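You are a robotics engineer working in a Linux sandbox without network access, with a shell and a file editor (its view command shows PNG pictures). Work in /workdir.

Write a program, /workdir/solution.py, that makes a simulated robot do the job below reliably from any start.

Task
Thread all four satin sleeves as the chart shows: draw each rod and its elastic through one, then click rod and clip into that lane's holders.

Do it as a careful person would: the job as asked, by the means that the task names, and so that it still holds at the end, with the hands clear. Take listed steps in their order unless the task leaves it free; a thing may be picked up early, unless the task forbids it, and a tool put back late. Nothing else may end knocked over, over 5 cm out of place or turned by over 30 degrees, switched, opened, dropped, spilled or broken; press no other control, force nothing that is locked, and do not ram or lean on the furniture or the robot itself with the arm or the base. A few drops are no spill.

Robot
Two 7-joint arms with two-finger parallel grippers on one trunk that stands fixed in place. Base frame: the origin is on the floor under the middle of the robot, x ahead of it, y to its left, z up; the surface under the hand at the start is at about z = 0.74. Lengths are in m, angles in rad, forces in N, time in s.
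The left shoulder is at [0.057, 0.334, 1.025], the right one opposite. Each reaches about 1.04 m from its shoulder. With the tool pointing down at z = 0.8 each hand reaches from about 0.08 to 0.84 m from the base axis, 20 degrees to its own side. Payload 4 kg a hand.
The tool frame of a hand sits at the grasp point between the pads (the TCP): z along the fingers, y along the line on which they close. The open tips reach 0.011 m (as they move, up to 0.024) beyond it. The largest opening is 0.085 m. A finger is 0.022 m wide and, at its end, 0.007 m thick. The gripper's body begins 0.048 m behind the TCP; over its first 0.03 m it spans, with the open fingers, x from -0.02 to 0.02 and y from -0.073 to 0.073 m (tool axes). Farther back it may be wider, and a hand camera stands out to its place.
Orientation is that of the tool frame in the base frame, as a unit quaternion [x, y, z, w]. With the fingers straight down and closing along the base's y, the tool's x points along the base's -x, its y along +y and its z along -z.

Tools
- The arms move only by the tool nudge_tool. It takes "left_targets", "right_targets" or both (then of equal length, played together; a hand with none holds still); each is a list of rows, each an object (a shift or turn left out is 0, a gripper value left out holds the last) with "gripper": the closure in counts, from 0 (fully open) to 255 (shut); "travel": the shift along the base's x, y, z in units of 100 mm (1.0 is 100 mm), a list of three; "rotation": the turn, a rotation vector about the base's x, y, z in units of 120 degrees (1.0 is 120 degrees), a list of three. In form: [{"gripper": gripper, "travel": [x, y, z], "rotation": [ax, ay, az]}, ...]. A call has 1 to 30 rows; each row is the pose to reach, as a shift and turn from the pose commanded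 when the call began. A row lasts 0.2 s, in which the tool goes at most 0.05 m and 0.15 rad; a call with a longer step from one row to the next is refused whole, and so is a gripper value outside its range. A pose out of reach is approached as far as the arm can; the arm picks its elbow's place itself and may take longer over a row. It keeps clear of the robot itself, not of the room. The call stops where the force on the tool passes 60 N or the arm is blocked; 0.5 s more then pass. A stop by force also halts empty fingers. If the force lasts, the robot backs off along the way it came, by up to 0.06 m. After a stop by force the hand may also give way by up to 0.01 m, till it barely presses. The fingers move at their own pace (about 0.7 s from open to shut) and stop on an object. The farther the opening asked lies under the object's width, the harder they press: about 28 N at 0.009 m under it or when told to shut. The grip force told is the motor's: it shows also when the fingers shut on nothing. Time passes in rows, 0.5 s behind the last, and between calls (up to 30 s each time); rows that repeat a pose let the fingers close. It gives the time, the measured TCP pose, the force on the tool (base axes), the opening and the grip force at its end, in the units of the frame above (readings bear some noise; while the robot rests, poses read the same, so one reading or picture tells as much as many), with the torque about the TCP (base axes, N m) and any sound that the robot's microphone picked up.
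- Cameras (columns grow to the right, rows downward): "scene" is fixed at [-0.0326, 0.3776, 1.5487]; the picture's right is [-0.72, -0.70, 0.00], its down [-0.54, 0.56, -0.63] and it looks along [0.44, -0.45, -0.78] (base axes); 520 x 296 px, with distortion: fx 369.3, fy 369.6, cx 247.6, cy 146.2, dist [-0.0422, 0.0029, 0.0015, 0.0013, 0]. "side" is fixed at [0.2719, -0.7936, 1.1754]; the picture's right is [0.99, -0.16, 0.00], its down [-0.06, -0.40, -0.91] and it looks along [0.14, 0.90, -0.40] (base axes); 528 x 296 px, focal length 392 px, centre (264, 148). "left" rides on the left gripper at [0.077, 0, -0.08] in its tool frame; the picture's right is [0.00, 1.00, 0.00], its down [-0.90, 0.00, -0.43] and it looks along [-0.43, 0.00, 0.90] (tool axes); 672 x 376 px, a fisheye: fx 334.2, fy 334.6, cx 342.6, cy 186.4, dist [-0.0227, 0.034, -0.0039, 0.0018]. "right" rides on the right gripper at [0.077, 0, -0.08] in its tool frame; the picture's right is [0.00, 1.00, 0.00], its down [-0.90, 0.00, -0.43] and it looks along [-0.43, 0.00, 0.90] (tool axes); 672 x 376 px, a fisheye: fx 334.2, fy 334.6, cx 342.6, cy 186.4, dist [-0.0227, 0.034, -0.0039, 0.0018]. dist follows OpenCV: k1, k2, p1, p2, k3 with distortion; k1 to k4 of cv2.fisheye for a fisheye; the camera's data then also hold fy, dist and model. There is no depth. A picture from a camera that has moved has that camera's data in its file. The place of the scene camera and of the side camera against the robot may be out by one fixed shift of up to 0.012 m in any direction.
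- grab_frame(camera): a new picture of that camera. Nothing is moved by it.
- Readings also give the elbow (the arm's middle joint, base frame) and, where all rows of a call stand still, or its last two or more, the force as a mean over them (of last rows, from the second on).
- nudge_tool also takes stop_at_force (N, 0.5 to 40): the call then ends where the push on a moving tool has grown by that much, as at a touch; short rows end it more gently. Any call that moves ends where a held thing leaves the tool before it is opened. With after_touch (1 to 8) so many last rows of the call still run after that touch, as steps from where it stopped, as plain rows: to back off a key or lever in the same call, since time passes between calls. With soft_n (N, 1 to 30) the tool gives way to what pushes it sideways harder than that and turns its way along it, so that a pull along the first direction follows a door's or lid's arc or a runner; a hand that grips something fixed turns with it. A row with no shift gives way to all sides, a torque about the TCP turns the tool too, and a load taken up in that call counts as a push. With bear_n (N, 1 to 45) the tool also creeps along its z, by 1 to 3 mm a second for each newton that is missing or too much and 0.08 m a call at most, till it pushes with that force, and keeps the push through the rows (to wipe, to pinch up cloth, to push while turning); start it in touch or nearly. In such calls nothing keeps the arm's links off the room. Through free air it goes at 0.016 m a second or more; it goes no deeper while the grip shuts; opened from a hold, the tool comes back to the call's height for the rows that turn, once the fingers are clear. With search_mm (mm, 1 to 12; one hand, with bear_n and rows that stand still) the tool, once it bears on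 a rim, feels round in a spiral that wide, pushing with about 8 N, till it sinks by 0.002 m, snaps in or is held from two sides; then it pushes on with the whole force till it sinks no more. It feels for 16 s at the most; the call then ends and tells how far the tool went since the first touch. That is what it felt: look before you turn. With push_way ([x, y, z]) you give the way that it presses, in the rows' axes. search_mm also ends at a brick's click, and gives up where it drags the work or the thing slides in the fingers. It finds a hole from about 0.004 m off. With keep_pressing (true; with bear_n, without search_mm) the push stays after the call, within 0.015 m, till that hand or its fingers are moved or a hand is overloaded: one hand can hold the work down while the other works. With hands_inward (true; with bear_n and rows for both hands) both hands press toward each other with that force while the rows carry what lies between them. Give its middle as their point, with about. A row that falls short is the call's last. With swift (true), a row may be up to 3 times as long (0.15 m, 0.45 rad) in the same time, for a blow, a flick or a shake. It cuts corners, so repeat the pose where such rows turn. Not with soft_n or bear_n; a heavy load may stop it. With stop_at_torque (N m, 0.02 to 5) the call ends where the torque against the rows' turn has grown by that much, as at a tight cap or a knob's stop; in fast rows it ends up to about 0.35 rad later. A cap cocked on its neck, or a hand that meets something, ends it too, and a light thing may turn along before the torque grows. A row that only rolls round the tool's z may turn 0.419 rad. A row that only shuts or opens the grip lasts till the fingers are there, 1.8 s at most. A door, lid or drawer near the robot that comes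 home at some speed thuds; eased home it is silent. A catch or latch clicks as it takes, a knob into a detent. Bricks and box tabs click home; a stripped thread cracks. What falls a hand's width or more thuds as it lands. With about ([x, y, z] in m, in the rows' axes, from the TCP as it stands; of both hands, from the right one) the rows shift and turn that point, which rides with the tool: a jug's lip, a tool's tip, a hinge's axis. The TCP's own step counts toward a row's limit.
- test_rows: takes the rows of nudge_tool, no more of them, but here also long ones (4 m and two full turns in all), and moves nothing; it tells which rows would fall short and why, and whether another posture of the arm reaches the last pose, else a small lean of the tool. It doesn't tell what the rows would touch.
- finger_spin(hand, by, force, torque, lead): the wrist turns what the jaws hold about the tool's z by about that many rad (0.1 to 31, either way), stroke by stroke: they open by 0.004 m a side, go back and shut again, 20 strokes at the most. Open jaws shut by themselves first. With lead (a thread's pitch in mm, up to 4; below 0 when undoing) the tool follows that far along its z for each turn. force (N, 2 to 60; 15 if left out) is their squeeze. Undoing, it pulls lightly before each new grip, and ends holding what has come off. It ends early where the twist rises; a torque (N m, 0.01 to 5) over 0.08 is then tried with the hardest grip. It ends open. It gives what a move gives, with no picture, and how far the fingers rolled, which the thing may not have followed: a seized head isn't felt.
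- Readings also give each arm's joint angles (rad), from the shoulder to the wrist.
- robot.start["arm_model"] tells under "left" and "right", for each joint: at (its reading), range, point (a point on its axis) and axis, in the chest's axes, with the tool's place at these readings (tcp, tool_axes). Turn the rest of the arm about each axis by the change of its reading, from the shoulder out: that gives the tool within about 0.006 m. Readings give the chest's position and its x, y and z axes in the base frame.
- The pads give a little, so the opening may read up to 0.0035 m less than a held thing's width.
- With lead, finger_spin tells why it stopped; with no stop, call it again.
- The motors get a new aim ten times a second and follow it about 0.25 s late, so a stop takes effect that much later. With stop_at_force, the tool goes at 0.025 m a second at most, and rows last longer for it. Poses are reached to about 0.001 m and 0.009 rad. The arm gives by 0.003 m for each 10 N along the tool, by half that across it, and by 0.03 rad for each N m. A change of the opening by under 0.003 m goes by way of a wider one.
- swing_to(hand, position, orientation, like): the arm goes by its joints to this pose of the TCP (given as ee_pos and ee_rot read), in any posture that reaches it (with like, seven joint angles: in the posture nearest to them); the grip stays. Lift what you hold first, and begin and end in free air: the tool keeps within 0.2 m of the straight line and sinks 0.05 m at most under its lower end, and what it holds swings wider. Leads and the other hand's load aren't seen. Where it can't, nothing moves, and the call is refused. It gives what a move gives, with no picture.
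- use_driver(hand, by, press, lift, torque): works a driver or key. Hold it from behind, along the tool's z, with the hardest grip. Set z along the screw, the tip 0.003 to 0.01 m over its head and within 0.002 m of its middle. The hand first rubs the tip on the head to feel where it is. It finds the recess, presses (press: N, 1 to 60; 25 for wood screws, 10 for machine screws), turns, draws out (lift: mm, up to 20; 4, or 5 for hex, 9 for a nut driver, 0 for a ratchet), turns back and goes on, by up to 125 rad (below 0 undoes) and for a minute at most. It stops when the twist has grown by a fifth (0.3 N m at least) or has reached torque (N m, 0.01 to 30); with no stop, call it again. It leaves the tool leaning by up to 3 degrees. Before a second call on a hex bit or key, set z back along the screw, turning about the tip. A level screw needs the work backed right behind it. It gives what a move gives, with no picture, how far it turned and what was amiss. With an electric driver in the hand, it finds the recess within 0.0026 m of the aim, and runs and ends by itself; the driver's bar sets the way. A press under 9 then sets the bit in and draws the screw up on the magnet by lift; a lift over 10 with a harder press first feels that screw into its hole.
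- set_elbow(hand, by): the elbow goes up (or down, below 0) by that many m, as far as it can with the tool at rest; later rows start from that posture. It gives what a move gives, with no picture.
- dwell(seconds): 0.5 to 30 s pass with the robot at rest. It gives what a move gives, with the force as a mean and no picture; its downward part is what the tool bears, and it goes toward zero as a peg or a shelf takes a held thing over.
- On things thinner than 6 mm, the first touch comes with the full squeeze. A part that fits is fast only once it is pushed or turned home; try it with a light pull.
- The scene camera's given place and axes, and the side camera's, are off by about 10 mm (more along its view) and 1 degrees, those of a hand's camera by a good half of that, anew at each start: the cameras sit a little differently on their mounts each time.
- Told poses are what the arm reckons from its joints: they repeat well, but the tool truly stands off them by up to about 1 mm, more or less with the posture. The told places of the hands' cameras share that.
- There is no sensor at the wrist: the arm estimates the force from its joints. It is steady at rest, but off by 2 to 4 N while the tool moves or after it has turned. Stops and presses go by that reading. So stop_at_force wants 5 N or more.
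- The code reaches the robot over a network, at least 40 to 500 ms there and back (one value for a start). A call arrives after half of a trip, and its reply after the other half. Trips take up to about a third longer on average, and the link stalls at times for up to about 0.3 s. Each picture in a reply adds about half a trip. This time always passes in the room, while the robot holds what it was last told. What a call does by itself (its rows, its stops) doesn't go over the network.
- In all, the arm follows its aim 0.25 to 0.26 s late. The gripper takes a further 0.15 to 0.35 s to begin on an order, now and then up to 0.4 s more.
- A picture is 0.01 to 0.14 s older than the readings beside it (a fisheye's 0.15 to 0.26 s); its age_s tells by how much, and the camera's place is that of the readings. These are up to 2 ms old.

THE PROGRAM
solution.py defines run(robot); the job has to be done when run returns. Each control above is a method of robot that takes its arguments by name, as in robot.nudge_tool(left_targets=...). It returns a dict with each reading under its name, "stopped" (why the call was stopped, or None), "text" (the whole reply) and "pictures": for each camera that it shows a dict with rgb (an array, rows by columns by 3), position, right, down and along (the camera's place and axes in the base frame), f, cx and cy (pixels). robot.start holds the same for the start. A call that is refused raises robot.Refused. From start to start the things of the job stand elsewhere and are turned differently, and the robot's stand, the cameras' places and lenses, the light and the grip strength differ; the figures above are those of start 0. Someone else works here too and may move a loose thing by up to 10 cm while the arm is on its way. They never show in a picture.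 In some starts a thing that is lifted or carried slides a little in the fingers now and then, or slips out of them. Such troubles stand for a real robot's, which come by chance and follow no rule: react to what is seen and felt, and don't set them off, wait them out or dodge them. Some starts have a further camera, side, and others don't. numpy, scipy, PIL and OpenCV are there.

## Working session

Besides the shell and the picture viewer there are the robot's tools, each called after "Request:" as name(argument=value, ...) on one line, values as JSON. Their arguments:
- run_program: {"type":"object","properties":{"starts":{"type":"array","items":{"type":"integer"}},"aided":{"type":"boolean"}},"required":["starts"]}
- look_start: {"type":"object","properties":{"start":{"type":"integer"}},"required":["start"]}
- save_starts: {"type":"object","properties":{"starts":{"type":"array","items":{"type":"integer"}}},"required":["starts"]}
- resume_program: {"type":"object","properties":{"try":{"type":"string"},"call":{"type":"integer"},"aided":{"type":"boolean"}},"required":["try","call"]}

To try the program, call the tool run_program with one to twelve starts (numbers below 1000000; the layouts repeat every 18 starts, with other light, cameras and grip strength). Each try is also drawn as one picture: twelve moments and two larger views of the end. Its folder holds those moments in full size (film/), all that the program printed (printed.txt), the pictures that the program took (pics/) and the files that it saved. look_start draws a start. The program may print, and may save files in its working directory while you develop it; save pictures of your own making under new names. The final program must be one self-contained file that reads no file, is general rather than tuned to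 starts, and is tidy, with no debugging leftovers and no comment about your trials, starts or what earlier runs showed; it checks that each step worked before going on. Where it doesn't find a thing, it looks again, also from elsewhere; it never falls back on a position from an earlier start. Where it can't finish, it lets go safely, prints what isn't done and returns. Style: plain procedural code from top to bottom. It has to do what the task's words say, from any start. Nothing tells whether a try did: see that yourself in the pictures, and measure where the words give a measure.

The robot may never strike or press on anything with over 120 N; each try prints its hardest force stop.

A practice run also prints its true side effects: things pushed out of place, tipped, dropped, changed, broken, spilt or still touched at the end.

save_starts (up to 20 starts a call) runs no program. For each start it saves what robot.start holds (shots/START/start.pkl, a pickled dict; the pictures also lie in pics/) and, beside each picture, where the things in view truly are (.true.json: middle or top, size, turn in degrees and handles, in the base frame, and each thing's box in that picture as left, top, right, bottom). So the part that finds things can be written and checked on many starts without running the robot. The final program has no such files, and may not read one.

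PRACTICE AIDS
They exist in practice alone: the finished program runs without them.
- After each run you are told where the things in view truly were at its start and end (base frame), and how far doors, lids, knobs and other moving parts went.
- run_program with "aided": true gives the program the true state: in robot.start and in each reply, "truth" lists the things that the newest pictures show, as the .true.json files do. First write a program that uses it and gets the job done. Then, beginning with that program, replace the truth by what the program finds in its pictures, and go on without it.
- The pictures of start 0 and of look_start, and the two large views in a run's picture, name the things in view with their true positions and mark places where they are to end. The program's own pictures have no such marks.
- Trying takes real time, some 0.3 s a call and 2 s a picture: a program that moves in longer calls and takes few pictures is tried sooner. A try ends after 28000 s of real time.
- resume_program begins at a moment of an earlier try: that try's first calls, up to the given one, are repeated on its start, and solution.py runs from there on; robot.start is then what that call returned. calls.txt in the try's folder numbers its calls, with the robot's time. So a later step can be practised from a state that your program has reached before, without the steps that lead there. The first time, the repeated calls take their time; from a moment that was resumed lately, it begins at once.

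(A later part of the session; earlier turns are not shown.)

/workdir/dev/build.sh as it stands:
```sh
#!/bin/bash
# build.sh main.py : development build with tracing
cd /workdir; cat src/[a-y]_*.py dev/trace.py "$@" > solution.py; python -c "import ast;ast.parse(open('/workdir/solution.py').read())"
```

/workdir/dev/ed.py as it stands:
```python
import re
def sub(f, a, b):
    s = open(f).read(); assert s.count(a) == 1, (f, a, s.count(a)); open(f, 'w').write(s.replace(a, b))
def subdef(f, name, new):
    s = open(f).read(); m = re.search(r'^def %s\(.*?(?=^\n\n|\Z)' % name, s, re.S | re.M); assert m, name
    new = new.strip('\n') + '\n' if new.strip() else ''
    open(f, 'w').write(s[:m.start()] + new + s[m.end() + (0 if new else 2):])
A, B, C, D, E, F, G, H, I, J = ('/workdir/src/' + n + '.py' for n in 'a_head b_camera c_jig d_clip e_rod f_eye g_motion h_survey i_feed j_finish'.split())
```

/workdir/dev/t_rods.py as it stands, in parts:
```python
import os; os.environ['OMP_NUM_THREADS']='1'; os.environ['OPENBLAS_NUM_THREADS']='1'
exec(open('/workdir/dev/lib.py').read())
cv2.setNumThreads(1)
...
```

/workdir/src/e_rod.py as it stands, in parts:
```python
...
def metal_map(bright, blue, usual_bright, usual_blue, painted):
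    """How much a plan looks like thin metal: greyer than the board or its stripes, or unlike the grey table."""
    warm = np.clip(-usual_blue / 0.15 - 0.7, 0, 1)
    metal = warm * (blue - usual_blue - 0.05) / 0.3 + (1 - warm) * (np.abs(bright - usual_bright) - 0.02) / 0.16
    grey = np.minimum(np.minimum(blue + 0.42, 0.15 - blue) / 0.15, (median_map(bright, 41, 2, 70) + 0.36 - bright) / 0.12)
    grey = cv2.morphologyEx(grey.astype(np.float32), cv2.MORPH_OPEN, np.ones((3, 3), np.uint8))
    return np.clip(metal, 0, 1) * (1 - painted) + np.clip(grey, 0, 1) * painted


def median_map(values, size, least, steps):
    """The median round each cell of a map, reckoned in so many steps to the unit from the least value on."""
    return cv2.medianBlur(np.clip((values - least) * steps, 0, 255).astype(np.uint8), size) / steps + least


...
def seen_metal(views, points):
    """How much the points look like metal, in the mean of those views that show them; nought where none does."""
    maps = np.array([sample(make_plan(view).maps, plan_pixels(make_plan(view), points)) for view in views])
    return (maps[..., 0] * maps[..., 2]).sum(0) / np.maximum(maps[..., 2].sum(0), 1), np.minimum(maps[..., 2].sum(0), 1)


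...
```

```bash
cd /workdir; cat src/i_feed.py
```

```text
# ---------------------------------------------------------------- step 1: the rod goes into the tube
# A held rod's frame has its origin at the tail and its first axis toward the nose.

ROD_SEARCH = (((0.07, 0.12, 0.19), (-0.06, 0.17, 0.19)),
              ((-0.05, 0.36, 0.19), (0.07, 0.42, 0.19)),
              ((0.08, 0.27, 0.15), (-0.08, 0.26, 0.15), (0.0, 0.02, 0.2), (0.0, 0.54, 0.19)))
HANG_W, TOUCH_W = 0.345, 0.288       # heights of the rod's tail at which its clip hangs clear and touches down
PUSH_END_V = TUBE_MOUTH_V + 0.014    # how near to the tube the fingers come
FED_TAIL_V = PUSH_END_V + 0.028
SURE_SHAFT = 0.48                    # a shaft that matches less than this may be anything
LONGEST_REACH = 0.06                 # a rod that is held farther from its tail can't be pushed half way in


def rod_axes(way):
    across = unit(np.cross([0, 0, 1], way))
    return np.stack([way, across, np.cross(way, across)], 1)


def level_axes(cell, roll, dip=0.0):
    """The axes of a rod that lies along the lanes, rolled about its length and with its tail dipped."""
    return Rotation.from_euler("xyz", [roll, -dip, cell.jig[3] - np.pi / 2]).as_matrix()


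def rod_pose(cell, hand, tail):
    """The pose that holds the rod level along the lanes, with its tail at a place in the jig frame.

    The tool rolls about the rod as far as the arm's reach and the chart make it.
    """
    poses = [carrying(cell.grip[hand], hand, to_base(cell.jig, tail), level_axes(cell, roll))
             for roll in np.linspace(-0.5, 0.5, 41)]
    return min(poses, key=lambda pose: abs(overreach(hand, pose)) + 3 * max(0, 0.006 - chart_gap(cell.jig, pose))
               + 0.03 * np.hypot(*pose[4:]))


def yaw_along(hand, rod):
    """The yaw at which the fingers close across a rod, with the camera toward the rod's longer part if it can be."""
    way = -rod.way if hand == "left" else rod.way
    return fitting_yaw(hand, rod.tail, np.arctan2(way[1], way[0]))


def choose_rod(cell, lane):
    """Look over the loose end for the rods that are left. Returns the best to take, all of them and the views."""
    views, rods = [], []
    for places in ROD_SEARCH:
        views += look_from(cell, "left", [over(cell, "left", place) for place in places], 0.085)
        if len(views) == len(places):
            check_jig(cell, views)
        rods = [rod for rod in find_rods(views) if to_jig(cell.jig, rod.tail)[1] > TUBE_END_V]
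        sure = [rod for rod in rods if rod.shaft > SURE_SHAFT]
        if len(sure) >= len(LANE_U) - len(cell.clipped_lanes):
            break
    rods = sure or rods
    if not rods:
        raise Mishap("no loose rod is to be seen")

    def drawback(rod):
        middle = to_jig(cell.jig, (rod.tail + rod.nose) / 2)
        at_home = np.linalg.norm(middle[:2] - [LANE_U[lane], np.mean(CRADLE_V)]) < 0.02
        cradled = abs(middle[2] - CRADLE_SEAT_W) < 0.006 and abs(middle[1] - np.mean(CRADLE_V)) < 0.02
        shunned = sum(gap_to_rod(place, rod) < 0.01 for place in cell.failed_grips)
        in_the_way = gap_to_rod(to_base(cell.jig, TRAYS), rod).min() < 0.01
        out_of_turn = 0 if at_home else 1 if cradled else -2.5 if in_the_way else 0.6
        return 2 * cord_on_rod(views, rod) + out_of_turn + 0.5 * shunned - rod.shaft - rod.ends

    return min(rods, key=drawback), rods, views


def inspect_rod(cell, hand, rod):
    """Measure a rod from close by. Returns it with the views."""
    across = rod_axes(rod.way)[:, 1]
    yaw = yaw_along(hand, rod)
    middle = (rod.tail + rod.nose) / 2 + np.array([np.cos(yaw), np.sin(yaw), 0]) * 0.005
    places = [np.array([*(middle + side * across)[:2], cell.jig[2] + 0.12]) for side in (-0.04, 0.04)]
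    poses = [upright(cell, hand, place, yaw) for place in places]
    poses.sort(key=lambda pose: np.linalg.norm(pose[:3] - cell.pose[hand][:3]))
    views = look_from(cell, hand, poses, 0.085)
    rod = refine_rod([make_plan(view) for view in views], rod.tail[None], rod.way[None])
    if rod.shaft < 0.4 or rod.ends < 0.2:
        cell.failed_grips.append(middle)
        raise Mishap("the rod isn't where it was seen")
    return rod, views


def clear_reach(cell, views, rod, reaches):
    """Of these distances from the tail, the first at which the fingertips have the most room."""
    axes = rod_axes(rod.way)
    along, aside = np.meshgrid(np.linspace(-0.012, 0.012, 9), np.array([-15, -12, -9, -6, 6, 9, 12, 15]) / 1000)
    footprint = np.stack([along.ravel(), aside.ravel(), 0 * along.ravel()], 1) @ axes.T
    fixtures = to_base(cell.jig, np.vstack([CRADLES, TRAYS]))
    costs = []
    for number, reach in enumerate(reaches):
        place = rod.tail + reach * rod.way
        maps = np.array([sample(view["plan"].maps, plan_pixels(view["plan"], place + footprint)) for view in views])
        blocked = np.all(np.abs((fixtures - place) @ axes)[:, :2] < [0.016, 0.02], axis=1).any()
        shunned = sum(np.linalg.norm(place - failed) < 0.007 for failed in cell.failed_grips)
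        clutter = maps[..., :2].max(2).min(0).mean()
        lean = np.hypot(*upright(cell, "left", place, yaw_along("left", rod), TIP_REACH)[4:])
        costs.append(clutter + 0.01 * number + 0.15 * shunned + 0.5 * blocked + 2 * max(lean - 0.08, 0)
                     + 0.3 * (reach > LONGEST_REACH))
    return reaches[int(np.argmin(costs))]


def grip_rod(cell, hand, rod, reach, opening=0.02):
    """Grip a rod at this distance from its tail."""
    place = rod.tail + reach * rod.way
    floor = floor_under(cell.jig, place)
    lying = place[2] - floor < 0.009
    if lying:
        place[2] = floor + ROD_RADIUS
    pose = upright(cell, hand, place, yaw_along(hand, rod), 0.0215 if lying else 0.0157)
    back = -orientation(pose).apply([0, 0, 1])
    travel(cell, hand, shifted(pose, [0, 0, 0.07]), opening)
    go(cell, {hand: shifted(pose, back * 0.035)}, hold=1)
    if not rod_is_there(look(cell, hand), cell.jig, rod, place):
        raise Mishap("the rod has been moved")
    cell.failed_grips.append(place)
    stop = move(cell, {hand: shifted(pose, -back * (0.004 if lying else 0))}, step=0.004, stop_at_force=7)
    short = (cell.pose[hand][:3] - pose[:3]) @ back
    if stop and short > 0.003 + 0.015 * np.hypot(*pose[4:]):
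        raise Mishap("the fingers met something beside the rod")
    if lying:
        move(cell, {hand: shifted(pose, back * max(short + 0.0003, -0.001))})
    if not 0.003 < set_fingers(cell, hand, 0) < 0.0065:
        raise Mishap("the fingers didn't close on the rod alone")
    cell.failed_grips.pop()
    way = unit(rod.way * [1, 1, 0 if lying and abs(rod.way[2]) < 0.05 else 1])
    closing = orientation(cell.pose[hand]).apply([0, 1, 0])
    level = unit(closing * [1, 1, 0])
    way = unit(way - level * (way @ level))
    cell.grip[hand] = grip_on(cell.pose[hand], place - reach * way, rod_axes(way))


def rod_is_there(view, jig, rod, place):
    """Whether the view shows the rod's shaft, on that side of the tubes where the place is."""
    plan = make_plan(view)
    shaft = np.linspace(rod.tail, rod.nose, 50)
    v = to_jig(jig, shaft)[:, 1]
    shaft = shaft[v > TUBE_MOUTH_V + 0.005 if to_jig(jig, place)[1] > 0 else v < TUBE_END_V - 0.003]
    shaft = shaft[:, None] + np.array([-0.002, 0, 0.002])[:, None] * rod_axes(rod.way)[:, 1]
    maps = sample(plan.maps, plan_pixels(plan, shaft))
    seen = (maps[..., 2].min(1) > 0.99) & (sample(view["painted"], project(view, shaft)).max(1) < 0.01)
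    return seen.sum() < 4 or maps[seen, :, 0].max(1).mean() > 0.3


def landing_place(cell, lane, clutter):
    """A place near the lane and off the clutter, where the clip can be set down and tipped toward the tubes."""
    points = to_jig(cell.jig, clutter)[:, :2]
    clutter = cKDTree(np.vstack([points[(points[:, 1] > 0.22) & (np.abs(points[:, 0]) < BOARD_HALF[0])], [[1, 1]]]))

    def room(place):
        track = np.stack([np.full(8, place[0]), place[1] + np.linspace(-0.06, 0.015, 8)], 1)
        aside = place[0] - LANE_U[lane]
        return min(clutter.query(track)[0].min(), 0.06) - max(0.05 * aside, -0.25 * aside) - 0.3 * abs(place[1] - 0.32)

    return max(itertools.product(np.arange(0.09, max(-0.095, 0.3 - cell.jig[0]), -0.01), (0.29, 0.305, 0.32)), key=room)


def glide(cell, hand, goal, seconds):
    """Move for a whole number of seconds, which is the period of the hanging clip's swing."""
    start = cell.pose[hand]
    shift, turn = np.linalg.norm((goal - start)[:3]), np.linalg.norm((goal - start)[3:])
    seconds = int(np.ceil(max(seconds, shift / 0.15, turn / 0.6)))
    follow(cell, {hand: list(np.linspace(start, goal, 5 * seconds + 1)[1:])})


def still_dark(view, places):
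    """Those of the places at which the view shows a dark body too, or which it doesn't show."""
    plan = make_plan(view)
    near_dark = cv2.dilate(plan.dark.astype(np.float32), disc(15)) + 1 - plan.maps[..., 2]
    return places[sample(near_dark, plan_pixels(plan, places)) > 0.5]


def land_clip(cell, lane):
    """Hang the clip from the held rod, free of the others, and lay it down with its elastic toward the tubes."""
    u, v = landing_place(cell, lane, cell.other_rods)
    glide(cell, "left", rod_pose(cell, "left", (u, v, 0.17)), 2)
    glide(cell, "left", rod_pose(cell, "left", (u, v, HANG_W)), 4)
    cell.other_clips = still_dark(look(cell, "left"), cell.other_clips)
    u, v = landing_place(cell, lane, np.vstack([cell.other_clips, cell.other_rods]))
    glide(cell, "left", rod_pose(cell, "left", (u, v, HANG_W)), 2)
    glide(cell, "left", rod_pose(cell, "left", (u, v, TOUCH_W)), 2)
    angles = np.radians(np.linspace(5, 45, 8))
    arc = [(0.237 * np.sin(angle), TOUCH_W - 0.239 + 0.237 * np.cos(angle)) for angle in angles]
    steps = arc + list(np.linspace(arc[-1], (0.24, 0.13), 5)[1:])
    follow(cell, {"left": [rod_pose(cell, "left", (u, v - back, w)) for back, w in steps]})
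    cell.clip_place = to_base(cell.jig, (u, v - 0.04, 0.01))


def push_rod_on(cell, lane, stroke, tilt=0.0):
    """Take the rod by what sticks out of the tube's mouth, and push it on by the stroke. Tells whether it was there.

    The tilt raises the tail of a rod that droops.
    """
    places = to_base(cell.jig, [(LANE_U[lane], v, TUBE_REST_W) for v in (PUSH_END_V + stroke, PUSH_END_V)])
    start, end = (upright(cell, "left", place, cell.jig[3] + WORK_YAW["left"], 0.0145) for place in places)
    travel(cell, "left", shifted(start, [0, 0, 0.04]), 0.018)
    go(cell, {"left": start}, step=0.01, stop_at_force=7)
    there = 0.004 < set_fingers(cell, "left", 0) < 0.0065
    if there:
        move(cell, {"left": end + np.array([0, 0, 0.06, 0, 1, 0]) * tilt}, step=0.005, stop_at_force=7)
    let_go(cell, "left", 0.016)
    return there


def feed_again(cell, lane):
    """Push a rod that is not far enough in the tube on, stroke by stroke. Tells whether there was one."""
    strokes = 0
    while strokes < 4 and push_rod_on(cell, lane, 0.022, 0.09):
        strokes += 1
    rise(cell, "left")
    return strokes > 0


def push_rod_in(cell, lane):
    """Push the held rod into the tube, taking it again farther back till its nose is out at the far end."""
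    u = LANE_U[lane]
    start_v = TUBE_MOUTH_V + ROD_LENGTH + 0.015
    end_v = PUSH_END_V + abs(cell.grip["left"].place @ cell.grip["left"].axes[:, 0])
    travel(cell, "left", rod_pose(cell, "left", (u, start_v, 0.09)), step=0.025)
    go(cell, {"left": rod_pose(cell, "left", (u, start_v, TUBE_W))}, step=0.01, stop_at_force=7)
    stop = move(cell, {"left": rod_pose(cell, "left", (u, end_v, TUBE_W))}, step=0.005, stop_at_force=7)
    if stop and holds_on(cell, "left"):
        move(cell, {"left": rod_pose(cell, "left", (u, start_v + 0.015, TUBE_W))}, step=0.01)
        raise Mishap("the rod doesn't go into the tube")
    cell.stage = "fed"
    if stop:
        raise Mishap(stop)
    go(cell, {"left": rod_pose(cell, "left", (u, end_v, TUBE_REST_W + 0.001))})
    let_go(cell, "left", 0.013)
    if end_v > FED_TAIL_V + 0.003:
        push_rod_on(cell, lane, end_v - FED_TAIL_V)
    rise(cell, "left")


def feed_rod(cell, lane):
    """Take a loose rod, bring its clip to a clear place and push the rod into the lane's tube."""
    park(cell, "right")
    rod, rods, views = choose_rod(cell, lane)
    cell.other_clips = np.vstack([dark_points(view, cell.jig)[::9] for view in views])
    shafts = [np.linspace(other.tail, other.nose, 20) for other in rods if other is not rod]
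    cell.other_rods = np.reshape(shafts, (-1, 3))
    rod, views = inspect_rod(cell, "left", rod)
    cradled = abs(to_jig(cell.jig, rod.tail)[2] - CRADLE_SEAT_W) < 0.005
    reaches = (0.045, 0.05, 0.055) if cradled else (0.045, 0.037, 0.052, 0.028, 0.057, 0.02)
    reach = clear_reach(cell, views, rod, reaches + (0.075, 0.09, 0.105, 0.12))
    grip_rod(cell, "left", rod, reach)
    rise(cell, "left")
    if reach > LONGEST_REACH:
        raise Mishap("the rod has to be laid down and taken nearer to its tail")
    land_clip(cell, lane)
    push_rod_in(cell, lane)
```

```bash
cd /workdir; cat src/j_finish.py
```

```text
# ---------------------------------------------------------------- steps 2 and 3: draw through and click home

HANDLE_DEPTH = 0.0165        # how far beyond the TCP a handle is held: well out on the pads
LIFT_W, CARRY_W, HOVER_V = 0.045, 0.026, TRAY_V - 0.0122


def seated_clip(cell, lane, shift=(0, 0, 0)):
    """The origin and axes of a clip in the lane's tray, or shifted from there in the jig frame."""
    place = np.array([LANE_U[lane] + TRAY_DU, HOVER_V, TRAY_FLOOR_W]) + shift
    return to_base(cell.jig, place), turn_z(cell.jig[3] + np.pi / 2)


def carrying_clip(cell, lane, shift):
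    """The pose that holds the clip level, shifted from its seat in the lane's tray."""
    return carrying(cell.grip["left"], "left", *seated_clip(cell, lane, shift))


def handle_pose(cell, lane, origin):
    """The pose that holds the upper handle of a level clip that has its origin at this place and faces the tubes."""
    handle = origin + seated_clip(cell, lane)[1] @ UPPER_GRIP
    return upright(cell, "left", handle, cell.jig[3] + WORK_YAW["left"], HANDLE_DEPTH)


def look_at_clip(cell, height, stations):
    """Views from beside the place where the clip was last known to be; a station is an offset and a yaw."""
    u, v, _ = to_jig(cell.jig, cell.clip_place)
    poses = [over(cell, "left", (np.clip(u + aside, -0.15, 0.15), v + along, height), yaw)
             for aside, along, yaw in stations]
    return look_from(cell, "left", poses, 0.085)


def sight_clip(cell, views, within):
    """The lane's own clip in these views, or None. Its place is noted."""
    clip = find_clip(views, cell.jig, np.array([*cell.clip_place[:2], cell.jig[2] + 0.012]), within, cell.other_clips)
    seats = [seated_clip(cell, lane)[0] for lane in cell.clipped_lanes]
    if clip is None or any(np.linalg.norm(clip.origin - seat) < 0.008 for seat in seats):
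        return None
    cell.clip_place = clip.middle
    cell.other_clips = cell.other_clips[np.linalg.norm((cell.other_clips - clip.middle)[:, :2], axis=1) > 0.03]
    return clip


def inspect_clip(cell):
    """Find the lane's clip and measure it from close by, with more views where the first leave doubt."""
    sides = ((-0.04, 0.01, np.pi / 2), (0.04, 0.01, np.pi / 2))
    for _ in range(2):
        views = look_at_clip(cell, 0.11, sides)
        clip = sight_clip(cell, views, 0.045)
        if not is_clip(clip) or clip.doubt > 0.15 or cell.missed_grips:
            jitter = RANDOM.uniform(-1, 1, (2, 3)) * [0.025, 0.01, 0.15]
            more = np.array([(0.02, 0.055, np.pi / 2), (0.0, 0.055, 0.7)]) + jitter
            clip = sight_clip(cell, views + look_at_clip(cell, 0.11, more), 0.045)
        if clip:
            return clip
        if sight_clip(cell, look_at_clip(cell, 0.2, sides + ((0.0, 0.07, 0.7),)), 0.25) is None:
            break
    raise Mishap("the clip isn't to be seen")


def measure_held_clip(cell):
    """See how the clip sits in the left hand, and return the view."""
    view = look(cell, "left")
    clip = refit_clip(view, *held_frame(cell, "left"))
    if not holds_on(cell, "left"):
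        raise Mishap("the clip has slipped from the fingers")
    if is_clip(clip):
        cell.grip["left"] = grip_on(cell.pose["left"], clip.origin, clip.axes, "clip")
    return view


def grip_clip(cell, clip, pose, width):
    """Come along the fingers to this pose, and grip a part of the clip that is this wide."""
    back = -orientation(pose).apply([0, 0, 1])
    cell.missed_grips += 1
    travel(cell, "left", shifted(pose, back * 0.04 + [0, 0, 0.03]), width + 0.018)
    go(cell, {"left": shifted(pose, back * 0.04)}, hold=1)
    if not clip_is_there(look(cell, "left"), clip):
        raise Mishap("the clip has been moved")
    go(cell, {"left": pose}, step=0.005, stop_at_force=7)
    if abs(set_fingers(cell, "left", 0) - width) > 0.0035:
        raise Mishap("the fingers didn't close on the clip")
    cell.grip["left"], cell.missed_grips = grip_on(cell.pose["left"], clip.origin, clip.axes, "clip"), 0


def push_clip_over(cell, clip):
    """Tip a clip that stands on its side over onto its base."""
    way = -unit(clip.axes[:, 2] * [1, 1, 0])
    corners = clip.origin + CLIP_CORNERS @ clip.axes.T
    top = corners[corners[:, 2] > corners[:, 2].max() - 0.012]
    touch = np.array([*clip.middle[:2], top[:, 2].max() - 0.008]) + way * ((top - clip.middle) @ way).min()
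    yaw = fitting_yaw("left", touch, np.arctan2(way[1], way[0]) + np.pi)
    start, end = (upright(cell, "left", touch + way * (reach - 0.011), yaw, TIP_REACH) for reach in (-0.014, 0.024))
    travel(cell, "left", shifted(start, [0, 0, 0.05]), 0)
    go(cell, {"left": start}, step=0.01, stop_at_force=7)
    move(cell, {"left": end}, step=0.005, stop_at_force=9)
    cell.clip_place = clip.middle + way * 0.025


def free_elastic(cell, lane):
    """Where the elastic leaves the tube or the rod, in the jig frame, and how long it is from there to the clip."""
    if cell.grip["right"] is not None:
        tail_v = to_jig(cell.jig, held_frame(cell, "right")[0])[1]
    else:
        tail_v = TUBE_END_V - 0.01 if cell.rod_drawn else FED_TAIL_V
    return np.array([LANE_U[lane], max(tail_v, TUBE_MOUTH_V), TUBE_W]), CORD_LENGTH + min(tail_v - TUBE_MOUTH_V, 0)


def clear_place(cell, lane):
    """A clear place over the board, within the elastic's length, at which the clip can be set down."""
    anchor, length = free_elastic(cell, lane)
    places = np.stack(np.meshgrid(np.arange(-0.1, 0.1, 0.005), np.arange(0.13, 0.29, 0.005), [0.07]), -1).reshape(-1, 3)
    clutter = cKDTree(np.vstack([cell.other_clips, cell.other_rods, to_base(cell.jig, CRADLES)])[:, :2])
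    room = clutter.query(to_base(cell.jig, places)[:, :2])[0]
    too_far = np.maximum(np.linalg.norm((places - anchor)[:, :2], axis=1) + 0.045 - length, 0)
    too_near = np.maximum(0.34 - cell.jig[0] - places[:, 0], 0)
    astray = np.abs(places[:, :2] - [LANE_U[lane], 0.255]) @ [0.1, 0.4]
    return to_base(cell.jig, places[np.argmin(3 * too_far + too_near + astray - np.minimum(room, 0.05))])


def set_clip_down(cell):
    """Lower the held clip till it touches, and let go of it."""
    origin, axes = held_frame(cell, "left")
    lowest = (origin + np.vstack([CLIP_CORNERS, CLIP_WIRES]) @ axes.T)[:, 2].min()
    drop = lowest - floor_under(cell.jig, origin) - 0.002
    move(cell, {"left": shifted(cell.pose["left"], [0, 0, -drop])}, step=0.006, stop_at_force=6)
    cell.clip_place = held_frame(cell, "left")[0]
    let_go(cell, "left", cell.reading["left_width"] + 0.022)


def lay_clip_aside(cell, lane, stance):
    """Carry the held clip to a clear place, turn the tool like this pose, and set the clip down."""
    place, grip = clear_place(cell, lane), cell.grip["left"]
    goal = np.concatenate([place - orientation(stance).apply(grip.place + grip.axes @ CLIP_MIDDLE), stance[3:]])
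    lift = max(0, place[2] - 0.01 - held_frame(cell, "left")[0][2])
    go(cell, {"left": shifted(cell.pose["left"], [0, 0, lift])}, step=0.015)
    swivel(cell, "left", goal, step=0.015)
    set_clip_down(cell)


def free_clip(cell, lane, clip):
    """Take a clip whose handles can't be got at by its body, and set it down in the open."""
    yaw = np.arctan2(-clip.axes[0, 1], clip.axes[1, 1])
    yaws = near_angle(yaw + np.array([0, np.pi]), middle_yaw("left", clip.middle))
    yaw = yaws[np.abs(yaws - WORK_YAW["left"]).argmin()]
    grip_clip(cell, clip, upright(cell, "left", clip.middle, yaw, 0.019), BODY_WIDTH)
    lay_clip_aside(cell, lane, upright(cell, "left", clear_place(cell, lane), yaw))


def make_room(cell):
    """Take the right hand out of the left one's way."""
    if to_jig(cell.jig, cell.pose["right"][:3])[1] > PARKING["right"][1] + 0.01:
        put_down(cell, "right")
        park(cell, "right")


def turn_clip(cell, lane, clip):
    """Take the clip by what is uppermost, and set it down the right way.

    A clip that is overturned, or stands on its handles, is tipped so far that it sinks onto its base; the wrist then
    lies on the side away from the wall. Where the hand has no room for that, the clip is only turned to face the tubes.
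    """
    stances = [(0, True, False), (0, False, False)]
    if is_standing(clip):
        part, width, front = BODY_GRIP, BODY_WIDTH, clip.axes[:, 2]
        stances.insert(0, (0, True, True))
    elif clip.axes[2, 2] < 0:
        part, width, front = LOWER_GRIP, HANDLE_WIDTH, -clip.axes[:, 0]
        stances.insert(0, (0.5, False, True))
    else:
        part, width, front = UPPER_GRIP, HANDLE_WIDTH, -clip.axes[:, 0]
    hold = clip.origin + clip.axes @ part
    make_room(cell)
    for pitch, camera_ahead, tipping in stances:
        pose = slanting(cell, "left", hold, np.arctan2(front[1], front[0]), pitch, camera_ahead, 0.014)
        if is_easy(cell, "left", pose):
            break
    grip_clip(cell, clip, pose, width)
    place = clear_place(cell, lane)
    if tipping:
        lay_clip_aside(cell, lane, slanting(cell, "left", place, bearing("left", place) + 1.75, 1.12, True, 0.014))
    else:
        lay_clip_aside(cell, lane, slanting(cell, "left", place, cell.jig[3] - np.pi / 2, 0, camera_ahead, 0.014))


def take_clip(cell, lane):
    """Bring the clip onto its base and grip its upper handle, with the tool leant as it has to be over the tray."""
    origin, axes = seated_clip(cell, lane)
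    grip = grip_on(handle_pose(cell, lane, origin), origin, axes)
    cell.clip_ready = False
    put_down(cell, "left")
    if to_jig(cell.jig, cell.pose["right"][:3])[1] > HOLDER_V:
        make_room(cell)
    for attempt in range(7):
        clip = inspect_clip(cell)
        pose = carrying(grip, "left", clip.origin, clip.axes)
        if cell.missed_grips % 3 == 2 and abs(clip.axes[2, 1]) < 0.5:
            free_clip(cell, lane, clip)
        elif -0.55 < clip.axes[2, 2] < 0.8 and not is_standing(clip):
            push_clip_over(cell, clip)
        elif clip.axes[2, 2] < 0.8 or (attempt < 5 and not is_easy(cell, "left", pose, 0.02)):
            turn_clip(cell, lane, clip)
        else:
            grip_clip(cell, clip, pose, HANDLE_WIDTH)
            go(cell, {"left": shifted(pose, [0, 0, cell.jig[2] + LIFT_W - clip.origin[2]])}, step=0.01, hold=1)
            measure_held_clip(cell)
            cell.clip_ready = True
            return
    raise Mishap("the clip won't lie on its base")


def look_at_nose(cell, lane):
    poses = [over(cell, "right", (LANE_U[lane] + side, -0.125, 0.11)) for side in (0.04, -0.045)]
    views = look_from(cell, "right", poses, 0.085)
    check_jig(cell, views)
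    return views


def take_nose(cell, lane):
    """Grip the rod near its nose at the far end of the tube. A rod that is out of the tube is taken where it lies."""
    u = LANE_U[lane]
    views = look_at_nose(cell, lane)
    if cell.rod_drawn:
        places = [(np.clip(u + side, -0.17, 0.15), -0.18, 0.13) for side in (-0.08, 0.08)]
        views += look_from(cell, "right", [over(cell, "right", place) for place in places], 0.085)
    rod = (find_drawn_rod(views, cell.jig, lane) if cell.rod_drawn else None) or find_nose(views, cell.jig, lane)
    if rod is None:
        cell.nose_missed = True
        raise Mishap("the rod's nose isn't to be seen")
    _, tail_v, tail_w = to_jig(cell.jig, rod.tail)
    if tail_v > 0.015 and cell.grip["left"] is not None and to_jig(cell.jig, held_frame(cell, "left")[0])[1] < 0.18:
        go(cell, {"left": carrying_clip(cell, lane, (-0.02, 0.13, 0.06))}, step=0.01)
    reaches = ROD_LENGTH - np.arange(0.002, 0.08, 0.0005)
    v = to_jig(cell.jig, rod.tail + reaches[:, None] * rod.way)[:, 1]
    hemmed = np.maximum(v - TUBE_END_V + 0.0155, 0) + np.maximum(0.031 - np.abs(v - HOLDER_V), 0)
    grip_rod(cell, "right", rod, reaches[np.argmin(10 * hemmed + np.abs(reaches - 0.125))])
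    if tail_v < TUBE_END_V and tail_w < TUBE_REST_W:
        go(cell, {"right": shifted(cell.pose["right"], [0, 0, TUBE_W - tail_w])}, step=0.01)


def pull(cell, goals):
    """A move that may tighten the elastic; if it does, the hands give way a little. Tells whether it got through."""
    starts = dict(cell.pose)
    stop = move(cell, goals, step=0.005, hold=1, stop_at_force=8)
    if stop and "force" not in stop:
        raise Mishap(stop)
    if stop:
        ways_back = {hand: unit(starts[hand][:3] - goals[hand][:3]) for hand in goals}
        go(cell, {hand: shifted(cell.pose[hand], 0.02 * way) for hand, way in ways_back.items()}, step=0.005)
    return not stop


def lift_elastic(cell, lane):
    """Raise the clip till the elastic runs almost straight from the tube, clear of the cradles."""
    anchor, length = free_elastic(cell, lane)
    if length > 0.13:
        place = to_base(cell.jig, anchor + (length - 0.015) * np.array([0, 0.6, 0.8]))
        pull(cell, {"left": handle_pose(cell, lane, place)})


def draw_through(cell, lane):
    """Pull the rod out to its holder while the clip follows to its tray, with the elastic kept off the board."""
    u = LANE_U[lane]
    mouth = to_base(cell.jig, (u, TUBE_MOUTH_V, TUBE_W))
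    tail_v = to_jig(cell.jig, held_frame(cell, "right")[0])[1]
    go(cell, {"right": rod_pose(cell, "right", (u, tail_v, TUBE_W - 0.001))}, step=0.01)
    lift_elastic(cell, lane)
    cell.rod_drawn = True
    for along, height in ((0.06, 0.06), (0, CARRY_W)):
        origin, axes = seated_clip(cell, lane, (0, along, height - TRAY_FLOOR_W))
        taut_v = TUBE_MOUTH_V - CORD_LENGTH + np.linalg.norm(origin - mouth)
        if along and taut_v > tail_v:
            continue
        tail_v = max(min(tail_v, taut_v + 0.012), SEATED_TAIL_V)
        if not pull(cell, {"left": carrying(cell.grip["left"], "left", origin, axes),
                           "right": rod_pose(cell, "right", (u, tail_v, TUBE_W - 0.001))}):
            put_down(cell, "right")
            raise Mishap("the elastic is taut too soon")
    if not all(holds_on(cell, hand) for hand in HANDS):
        raise Mishap("the rod or the clip has slipped from the fingers")


def press_home(cell, hand, poses):
    """Go down through the poses till something clicks, and tell whether it did."""
    for pose in poses:
        stop = move(cell, {hand: pose}, step=0.002, hold=1, stop_at_force=10)
        if cell.clicked or stop or not holds_on(cell, hand) or cell.reading[hand + "_ft_force"][2] > 9:
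            break
    return cell.clicked


def press_clip(cell, lane):
    """Press the held clip into its tray till it clicks. If it won't, it is set down to be taken afresh."""
    cell.clicked = False
    for aside, along in ((0, 0), (0, 0.0022), (0, -0.0022), (0.0011, 0.001), (-0.0011, 0.001)):
        go(cell, {"left": carrying_clip(cell, lane, (0, 0, 0.012))}, step=0.01, hold=1)
        refresh_jig(cell, [measure_held_clip(cell)])
        if not 0.0115 < (cell.grip["left"].place + cell.grip["left"].axes @ UPPER_GRIP)[2] < TIP_REACH + 0.002:
            break
        go(cell, {"left": carrying_clip(cell, lane, (aside, along, 0.008))}, step=0.01, hold=1)
        presses = [carrying_clip(cell, lane, (aside, along, -depth)) for depth in np.arange(0.001, 0.01, 0.002)]
        if press_home(cell, "left", presses):
            cell.grip["left"], cell.stage = None, "clipped"
            cell.clipped_lanes.append(lane)
            set_fingers(cell, "left", 0.025)
            rise(cell, "left")
            if not cell.clicked:
                cell.stage, cell.clip_place = "fed", seated_clip(cell, cell.clipped_lanes.pop())[0]
                raise Mishap("the clip has come out of its tray again")
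            cell.clicked = False
            return
    lay_clip_aside(cell, lane, cell.pose["left"])
    raise Mishap("the clip doesn't click into its tray")


def lay_rod(cell, lane):
    """Lay the held rod into the lane's holder, and let go of it."""
    above, seat = (rod_pose(cell, "right", (LANE_U[lane], SEATED_TAIL_V, w)) for w in (TUBE_W, HOLDER_SEAT_W))
    go(cell, {"right": above}, step=0.012)
    move(cell, {"right": seat}, step=0.004, stop_at_force=6)
    cell.rod_laid = True
    let_go(cell, "right", 0.014)


def inspect_eye(cell, lane):
    """Look from both sides at the eye of the rod in the holder."""
    u = LANE_U[lane]
    views = []
    for aside, along, yaw in ((0.006, -0.025, -2.6), (-0.025, -0.04, -0.8)):
        place = to_base(cell.jig, (u + aside, SEATED_TAIL_V + along, HOLDER_SEAT_W))
        if not views:
            rise(cell, "right")
        swivel(cell, "right", upright(cell, "right", place, cell.jig[3] + yaw, 0.042), 0.085)
        views.append(look(cell, "right"))
    check_jig(cell, views)
    eye = find_eye(views, cell.jig, lane)
    if eye.scores.max() < 0.8:
        cell.rod_laid = False
        raise Mishap("the rod doesn't lie in its holder")
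    return eye


def astride(cell, lane, lean, pitch):
    """The pose that grips a rod just beyond its holder, with the tool leant about the rod and pitched along it."""
    tilt = Rotation.from_euler("xyz", [pitch, -lean, cell.jig[3]]).as_matrix()
    axes = tilt @ turn_z(WORK_YAW["right"]) @ DOWN.as_matrix()
    place = to_base(cell.jig, (LANE_U[lane], HOLDER_V - 0.035, HOLDER_SEAT_W))
    return pose_of(place - 0.018 * axes[:, 2], axes, middle_yaw("right", place))


def plan_roll(cell, lane, steps):
    """The easiest way to roll the rod by one of these numbers of flats. The pads settle on the flats nearest to them.

    Returns the step, the pose to grip at, and by how much the rod is short of its next flat at first and at last.
    """
    choices = []
    for pitch in np.linspace(-0.6, 0.6, 9):
        stances = []
        for flat, offset in itertools.product((-1, 0, 1), np.arange(-3, 4) * 0.1):
            lean = flat * FLAT + offset
            pose = astride(cell, lane, lean, pitch)
            if abs(lean) + abs(pitch) / 2 < FLAT + 0.01 and is_easy(cell, "right", pose, 0.028):
                cost = 0.3 * lean ** 2 + abs(offset) + 0.5 * pitch ** 2 + 30 * abs(overreach("right", pose))
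                stances.append(SimpleNamespace(flat=flat, offset=offset, pose=pose, cost=cost))
        for first, last in itertools.product(stances, stances):
            step = last.flat - first.flat
            if step in steps and (step or last.offset == 0):
                cost = first.cost + 1.5 * last.cost + 8 * last.offset ** 2
                choices.append((cost, step, first.pose, first.offset - step * FLAT, last.offset))
    if not choices:
        raise Mishap("the arm has no room to roll the rod")
    return min(choices, key=lambda choice: choice[0])[1:]


def seated_rod(cell, lane, height, along=0.0, roll=0.0, dip=0.0):
    """The pose that holds the rod this high over its seat; with a dip its tail is lower."""
    tail = to_base(cell.jig, (LANE_U[lane], SEATED_TAIL_V + along, HOLDER_SEAT_W + height - 0.11 * dip))
    return carrying(cell.grip["right"], "right", tail, level_axes(cell, roll, dip))


def roll_rod(cell, lane, eye, steps):
    """Take the rod in its holder, centre it and roll it. Returns the step taken and the roll that is left over."""
    step, pose, first_roll, last_roll = plan_roll(cell, lane, steps)
    back = -orientation(pose).apply([0, 0, 1])
    travel(cell, "right", shifted(pose, back * 0.025 + [0, 0, 0.015]), 0.013)
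    go(cell, {"right": shifted(pose, back * 0.025)})
    go(cell, {"right": pose}, step=0.005, stop_at_force=8)
    if not 0.003 < set_fingers(cell, "right", 0) < 0.0065:
        raise Mishap("the fingers didn't close on the rod alone")
    tail = to_base(cell.jig, (LANE_U[lane], eye.tail_v, HOLDER_SEAT_W))
    cell.grip["right"] = grip_on(pose, tail, level_axes(cell, first_roll))
    stations = np.linspace([eye.tail_v - SEATED_TAIL_V, first_roll], [0, last_roll], 8 if step else 4)
    follow(cell, {"right": [seated_rod(cell, lane, 0.003, along, roll) for along, roll in stations]})
    return step, last_roll


def press_rod(cell, lane):
    """Press the held rod into its holder, and tell whether it clicked."""
    for along, roll in ((0, 0), (0.0015, 0.07), (-0.0015, -0.07)):
        go(cell, {"right": seated_rod(cell, lane, 0.002, along, roll)})
        if press_home(cell, "right", [seated_rod(cell, lane, -depth, along, roll, 0.02) for depth in (0.001, 0.0035)]):
            return True
    go(cell, {"right": seated_rod(cell, lane, 0.002)})
    return False


def seat_rod(cell, lane):
    """Roll the rod in its holder, flat by flat, till the right side is up, and press it home.

    Its eye looks the same from below, so a rod that lies flat and doesn't click is taken to be upside down.
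    """
    flats, misses = 0, 0
    for _ in range(16):
        eye = inspect_eye(cell, lane)
        if cell.clicked and abs(eye.tail_v - SEATED_TAIL_V) < 0.004:
            return
        flats = (eye.flats + 4 * round((flats - eye.flats) / 4) + 4) % 8 - 4
        step, roll = roll_rod(cell, lane, eye, (1, -1) if flats == -4 else (-np.sign(flats),))
        flats += step
        if flats == 0 and roll == 0 and press_rod(cell, lane):
            let_go(cell, "right", 0.016)
            if cell.clicked:
                return
        else:
            move(cell, {"right": seated_rod(cell, lane, 0, roll=roll)})
            let_go(cell, "right", 0.012)
        misses += step == 0
        if misses == 2:
            flats, misses = 4, 0
    raise Mishap("the rod doesn't click into its holder")


def recover(cell):
    """After a mishap: free and raise the hands that hold nothing."""
    for hand in HANDS:
        if cell.grip[hand] is not None and not holds_on(cell, hand):
            if cell.grip[hand].thing == "clip":
                cell.clip_place = held_frame(cell, hand)[0]
            cell.grip[hand] = None
        if cell.grip[hand] is None:
            width = cell.reading[hand + "_width"]
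            if width < 0.05:
                set_fingers(cell, hand, max(0.02, width + 0.006))
            lift = max(0, cell.jig[2] + SAFE_W - cell.pose[hand][2])
            move(cell, {hand: shifted(cell.pose[hand], [0, 0, lift])}, step=0.02)


def put_down(cell, hand):
    """Set down what the hand holds, let go of it and raise the hand."""
    if cell.grip[hand] is not None and cell.grip[hand].thing == "clip":
        set_clip_down(cell)
    elif cell.grip[hand] is not None:
        if hand == "left":
            move(cell, {hand: rod_pose(cell, hand, (0, 0.33, 0.08))}, step=0.02)
        drop = held_frame(cell, hand)[0][2] - cell.jig[2] - ROD_RADIUS
        move(cell, {hand: shifted(cell.pose[hand], [0, 0, -drop])}, step=0.005, stop_at_force=6)
        let_go(cell, hand, 0.02)
    rise(cell, hand)


def advance_lane(cell, lane):
    """Do the lane's steps from the stage that it has reached."""
    if cell.jig_lost:
        for hand in HANDS:
            put_down(cell, hand)
        locate_jig(cell)
        cell.jig_lost = False
        go(cell, {hand: over(cell, hand, PARKING[hand]) for hand in HANDS}, {hand: 0.085 for hand in HANDS})
    if cell.nose_missed and not cell.rod_drawn:
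        cell.nose_missed = False
        park(cell, "right")
        if cell.grip["left"] is not None:
            lay_clip_aside(cell, lane, cell.pose["left"])
        if not feed_again(cell, lane) and find_nose(look_at_nose(cell, lane), cell.jig, lane) is None:
            cell.stage = "loose"
    if cell.stage == "loose":
        put_down(cell, "left")
        feed_rod(cell, lane)
    if cell.stage == "fed" and (cell.grip["left"] is None or not cell.clip_ready):
        take_clip(cell, lane)
    if cell.grip["right"] is None and not cell.rod_laid:
        take_nose(cell, lane)
    if cell.stage == "fed":
        draw_through(cell, lane)
        press_clip(cell, lane)
    if cell.grip["right"] is not None:
        lay_rod(cell, lane)
    seat_rod(cell, lane)


def thread_lane(cell, lane):
    """Thread one sleeve, going on after mishaps. Tells whether it is done."""
    cell.stage, cell.failed_grips, cell.missed_grips = "loose", [], 0
    cell.nose_missed = cell.clip_ready = cell.rod_drawn = cell.rod_laid = False
    for _ in range(16):
        try:
            advance_lane(cell, lane)
            return True
        except Mishap as mishap:
            print(f"{LANE_COLOURS[lane]} lane: {mishap}")
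            recover(cell)
    return False


def run(robot):
    cell = SimpleNamespace(robot=robot, reading=robot.start, clicked=False, clipped_lanes=[], jig=None, jig_lost=False,
                           pose={hand: measured_pose(robot.start, hand) for hand in HANDS},
                           errors={hand: np.zeros(6) for hand in HANDS}, tint={hand: 0.0 for hand in HANDS},
                           grip={hand: None for hand in HANDS})
    lanes_left = [3, 2, 1, 0]
    try:
        calibrate(cell)
        while lanes_left and thread_lane(cell, lanes_left[0]):
            lanes_left.pop(0)
        for hand in HANDS:
            put_down(cell, hand)
            park(cell, hand)
    except Mishap as mishap:
        print(f"stopping: {mishap}")
    for lane in lanes_left:
        print(f"not done: the {LANE_COLOURS[lane]} lane")
```

```bash
cd /workdir; python - <<'E'
import sys; sys.path.insert(0,'/workdir/dev')
from ed import *
sub(E,'''    grey = np.minimum(np.minimum(blue + 0.42, 0.15 - blue) / 0.15, (median_map(bright, 41, 2, 70) + 0.36 - bright) / 0.12)
''','''    dull = (median_map(bright, 41, 2, 70) + 0.36 - bright) / 0.12
    grey = np.minimum(np.minimum(blue + 0.42, 0.15 - blue) / 0.15, dull)
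''')
sub(E,'''    """How much the points look like metal, in the mean of those views that show them; nought where none does."""''','''    """How much the points look like metal, in the mean of those views that show them, and whether any view does."""''')
E
awk 'length>120 {print FILENAME": "FNR}' src/*.py; cat dev/trace.py; dev/build.sh dev/x_rand.py; cp -r src src_042
```

```text
# ---- development tracing (not part of the final program)
import pickle, time, builtins, functools
_play = play
_log = open('log.txt', 'w')
def say(*a):
    builtins.print(*a, file=_log, flush=True)
def print(*a):
    say('PRINT', *a); builtins.print(*a)
TRACE = {'n': 0, 'cell': None, 'truth': None}
def _things(reply):
    t = reply.get('truth'); return t['things'] if isinstance(t, dict) else t
def mm(p): return (np.asarray(p) * 1000).round(1).tolist()
def J(p): return mm(to_jig(TRACE['cell'].jig, p))
def play(cell, paths, openings=None, **options):
    TRACE['cell'] = cell
    out = _play(cell, paths, openings, **options)
    o = cell.reading
    extra = [l for l in o['text'].split('\n') if not l.startswith(('left_', 'right_', 'chest', 'time_s')) and 'allow a turn' not in l and 'so far' not in l and not l.startswith('stopped')]
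    for h in paths:
        p = np.array(o[h + '_ee_pos'])
        say('   .', o['time_s'], h[0], J(p) if cell.jig is not None else p, np.degrees(cell.pose[h][3:]).round(0).tolist(), 'F', o[h + '_ft_force'], 'w', o[h + '_width'], 'e', round(to_jig(cell.jig, o[h + '_elbow'])[1], 2) if cell.jig is not None else 0, out or '', extra or '')
    return out
def look(cell, hand):
    reply = cell.robot.grab_frame(camera=hand)
    view = mount(make_view(reply["pictures"][hand], hand, cell.reading), cell.errors[hand])
    view['truth'] = _things(reply); view['id'] = TRACE['n']
    if view['truth']: TRACE['truth'] = view['truth']
    d = {k: v for k, v in view.items() if k not in ('log', 'free')}; d['jig'] = cell.jig; d['errors'] = cell.errors; d['time'] = cell.reading['time_s']; d['tint'] = cell.tint[hand]
    pickle.dump(d, open('v%03d.pkl' % TRACE['n'], 'wb'))
    say('   . view', TRACE['n'], hand)
    TRACE['n'] += 1
    view["free"] = free_mask(view)
    return view if cell.jig is None else mark_colours(view, cell.jig, cell.tint[hand])
def _near(name, p):
    T = [t for t in TRACE['truth'] or [] if t['name'] == name]
    return min(T, key=lambda t: np.linalg.norm(np.array(t['centre']) - p)) if T else None
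def _show(x):
    if isinstance(x, (list, tuple)): return '[' + ', '.join(s for s in map(_show, x) if s) + ']'
    if isinstance(x, dict): return ''
    if isinstance(x, SimpleNamespace) and hasattr(x, 'nose'):
        c = (x.tail + x.nose) / 2; t = _near('jig rod', c)
        s = 'rod %s>%s %.2f %.2f' % (J(x.tail), J(x.nose), getattr(x, 'shaft', 0), getattr(x, 'ends', 0))
        return s + (' err %s yaw %.1f' % (mm(c - t['centre']), near_angle(np.arctan2(x.way[1], x.way[0]) - np.radians(t['yaw']), 0) * 57.3) if t else '')
    if isinstance(x, SimpleNamespace) and hasattr(x, 'tail_v'):
        t = _near('jig rod', to_base(TRACE['cell'].jig, (to_jig(TRACE['cell'].jig, TRACE['cell'].pose['right'][:3])[0] + 0.025, HOLDER_V, 0.018)))
        return 'eye off %.1f roll %.0f %s' % ((x.tail_v - SEATED_TAIL_V) * 1000, x.flats * 45, x.scores.round(2)) + (' true %s off %.1f tilt %s' % (J(t['centre']), J(t['centre'])[1] + 175.5, t['tilt']) if t else '')
    if isinstance(x, SimpleNamespace) and hasattr(x, 'wires'):
        c = x.origin + x.axes @ [0.0255, 0, 0.0195]; t = _near('stop clip', c)
        s = 'clip %s yaw %.0f tilt %.0f sc %.2f %.2f' % (J(x.origin), np.degrees(np.arctan2(-x.axes[1, 0], -x.axes[0, 0])), np.degrees(np.arccos(x.axes[2, 2])), x.outline, x.wires)
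        return s + (' err %s true %s %s' % (mm(c - t['centre']), t['yaw'], t['tilt']) if t else '')
    return str(np.round(x, 4).tolist()) if isinstance(x, (float, np.ndarray, np.floating)) else str(x)
def _wrap(name, show):
    f = globals()[name]
    def g(*a, **k):
        if not show: say('>', name, *[_show(x) for x in a[1:] if isinstance(x, (int, float, tuple))])
        out = f(*a, **k)
        if show: say('  =', name, _show(out if name != 'fit_jig' else (mm(out[0]), out[2])))
        return out
    globals()[name] = g
for _n in ('find_rods', 'inspect_rod', 'fit_clip', 'refit_clip', 'find_nose', 'find_drawn_rod', 'landing_place', 'clear_place', 'clear_reach', 'fit_jig', 'cord_on_rod', 'find_eye'): _wrap(_n, True)
for _n in ('feed_rod', 'grip_rod', 'land_clip', 'push_clip_over', 'turn_clip', 'free_clip', 'push_rod_on', 'feed_again', 'push_rod_in', 'take_clip', 'take_nose', 'draw_through', 'lay_rod', 'roll_rod', 'press_rod', 'press_clip', 'recover'): _wrap(_n, False)
```

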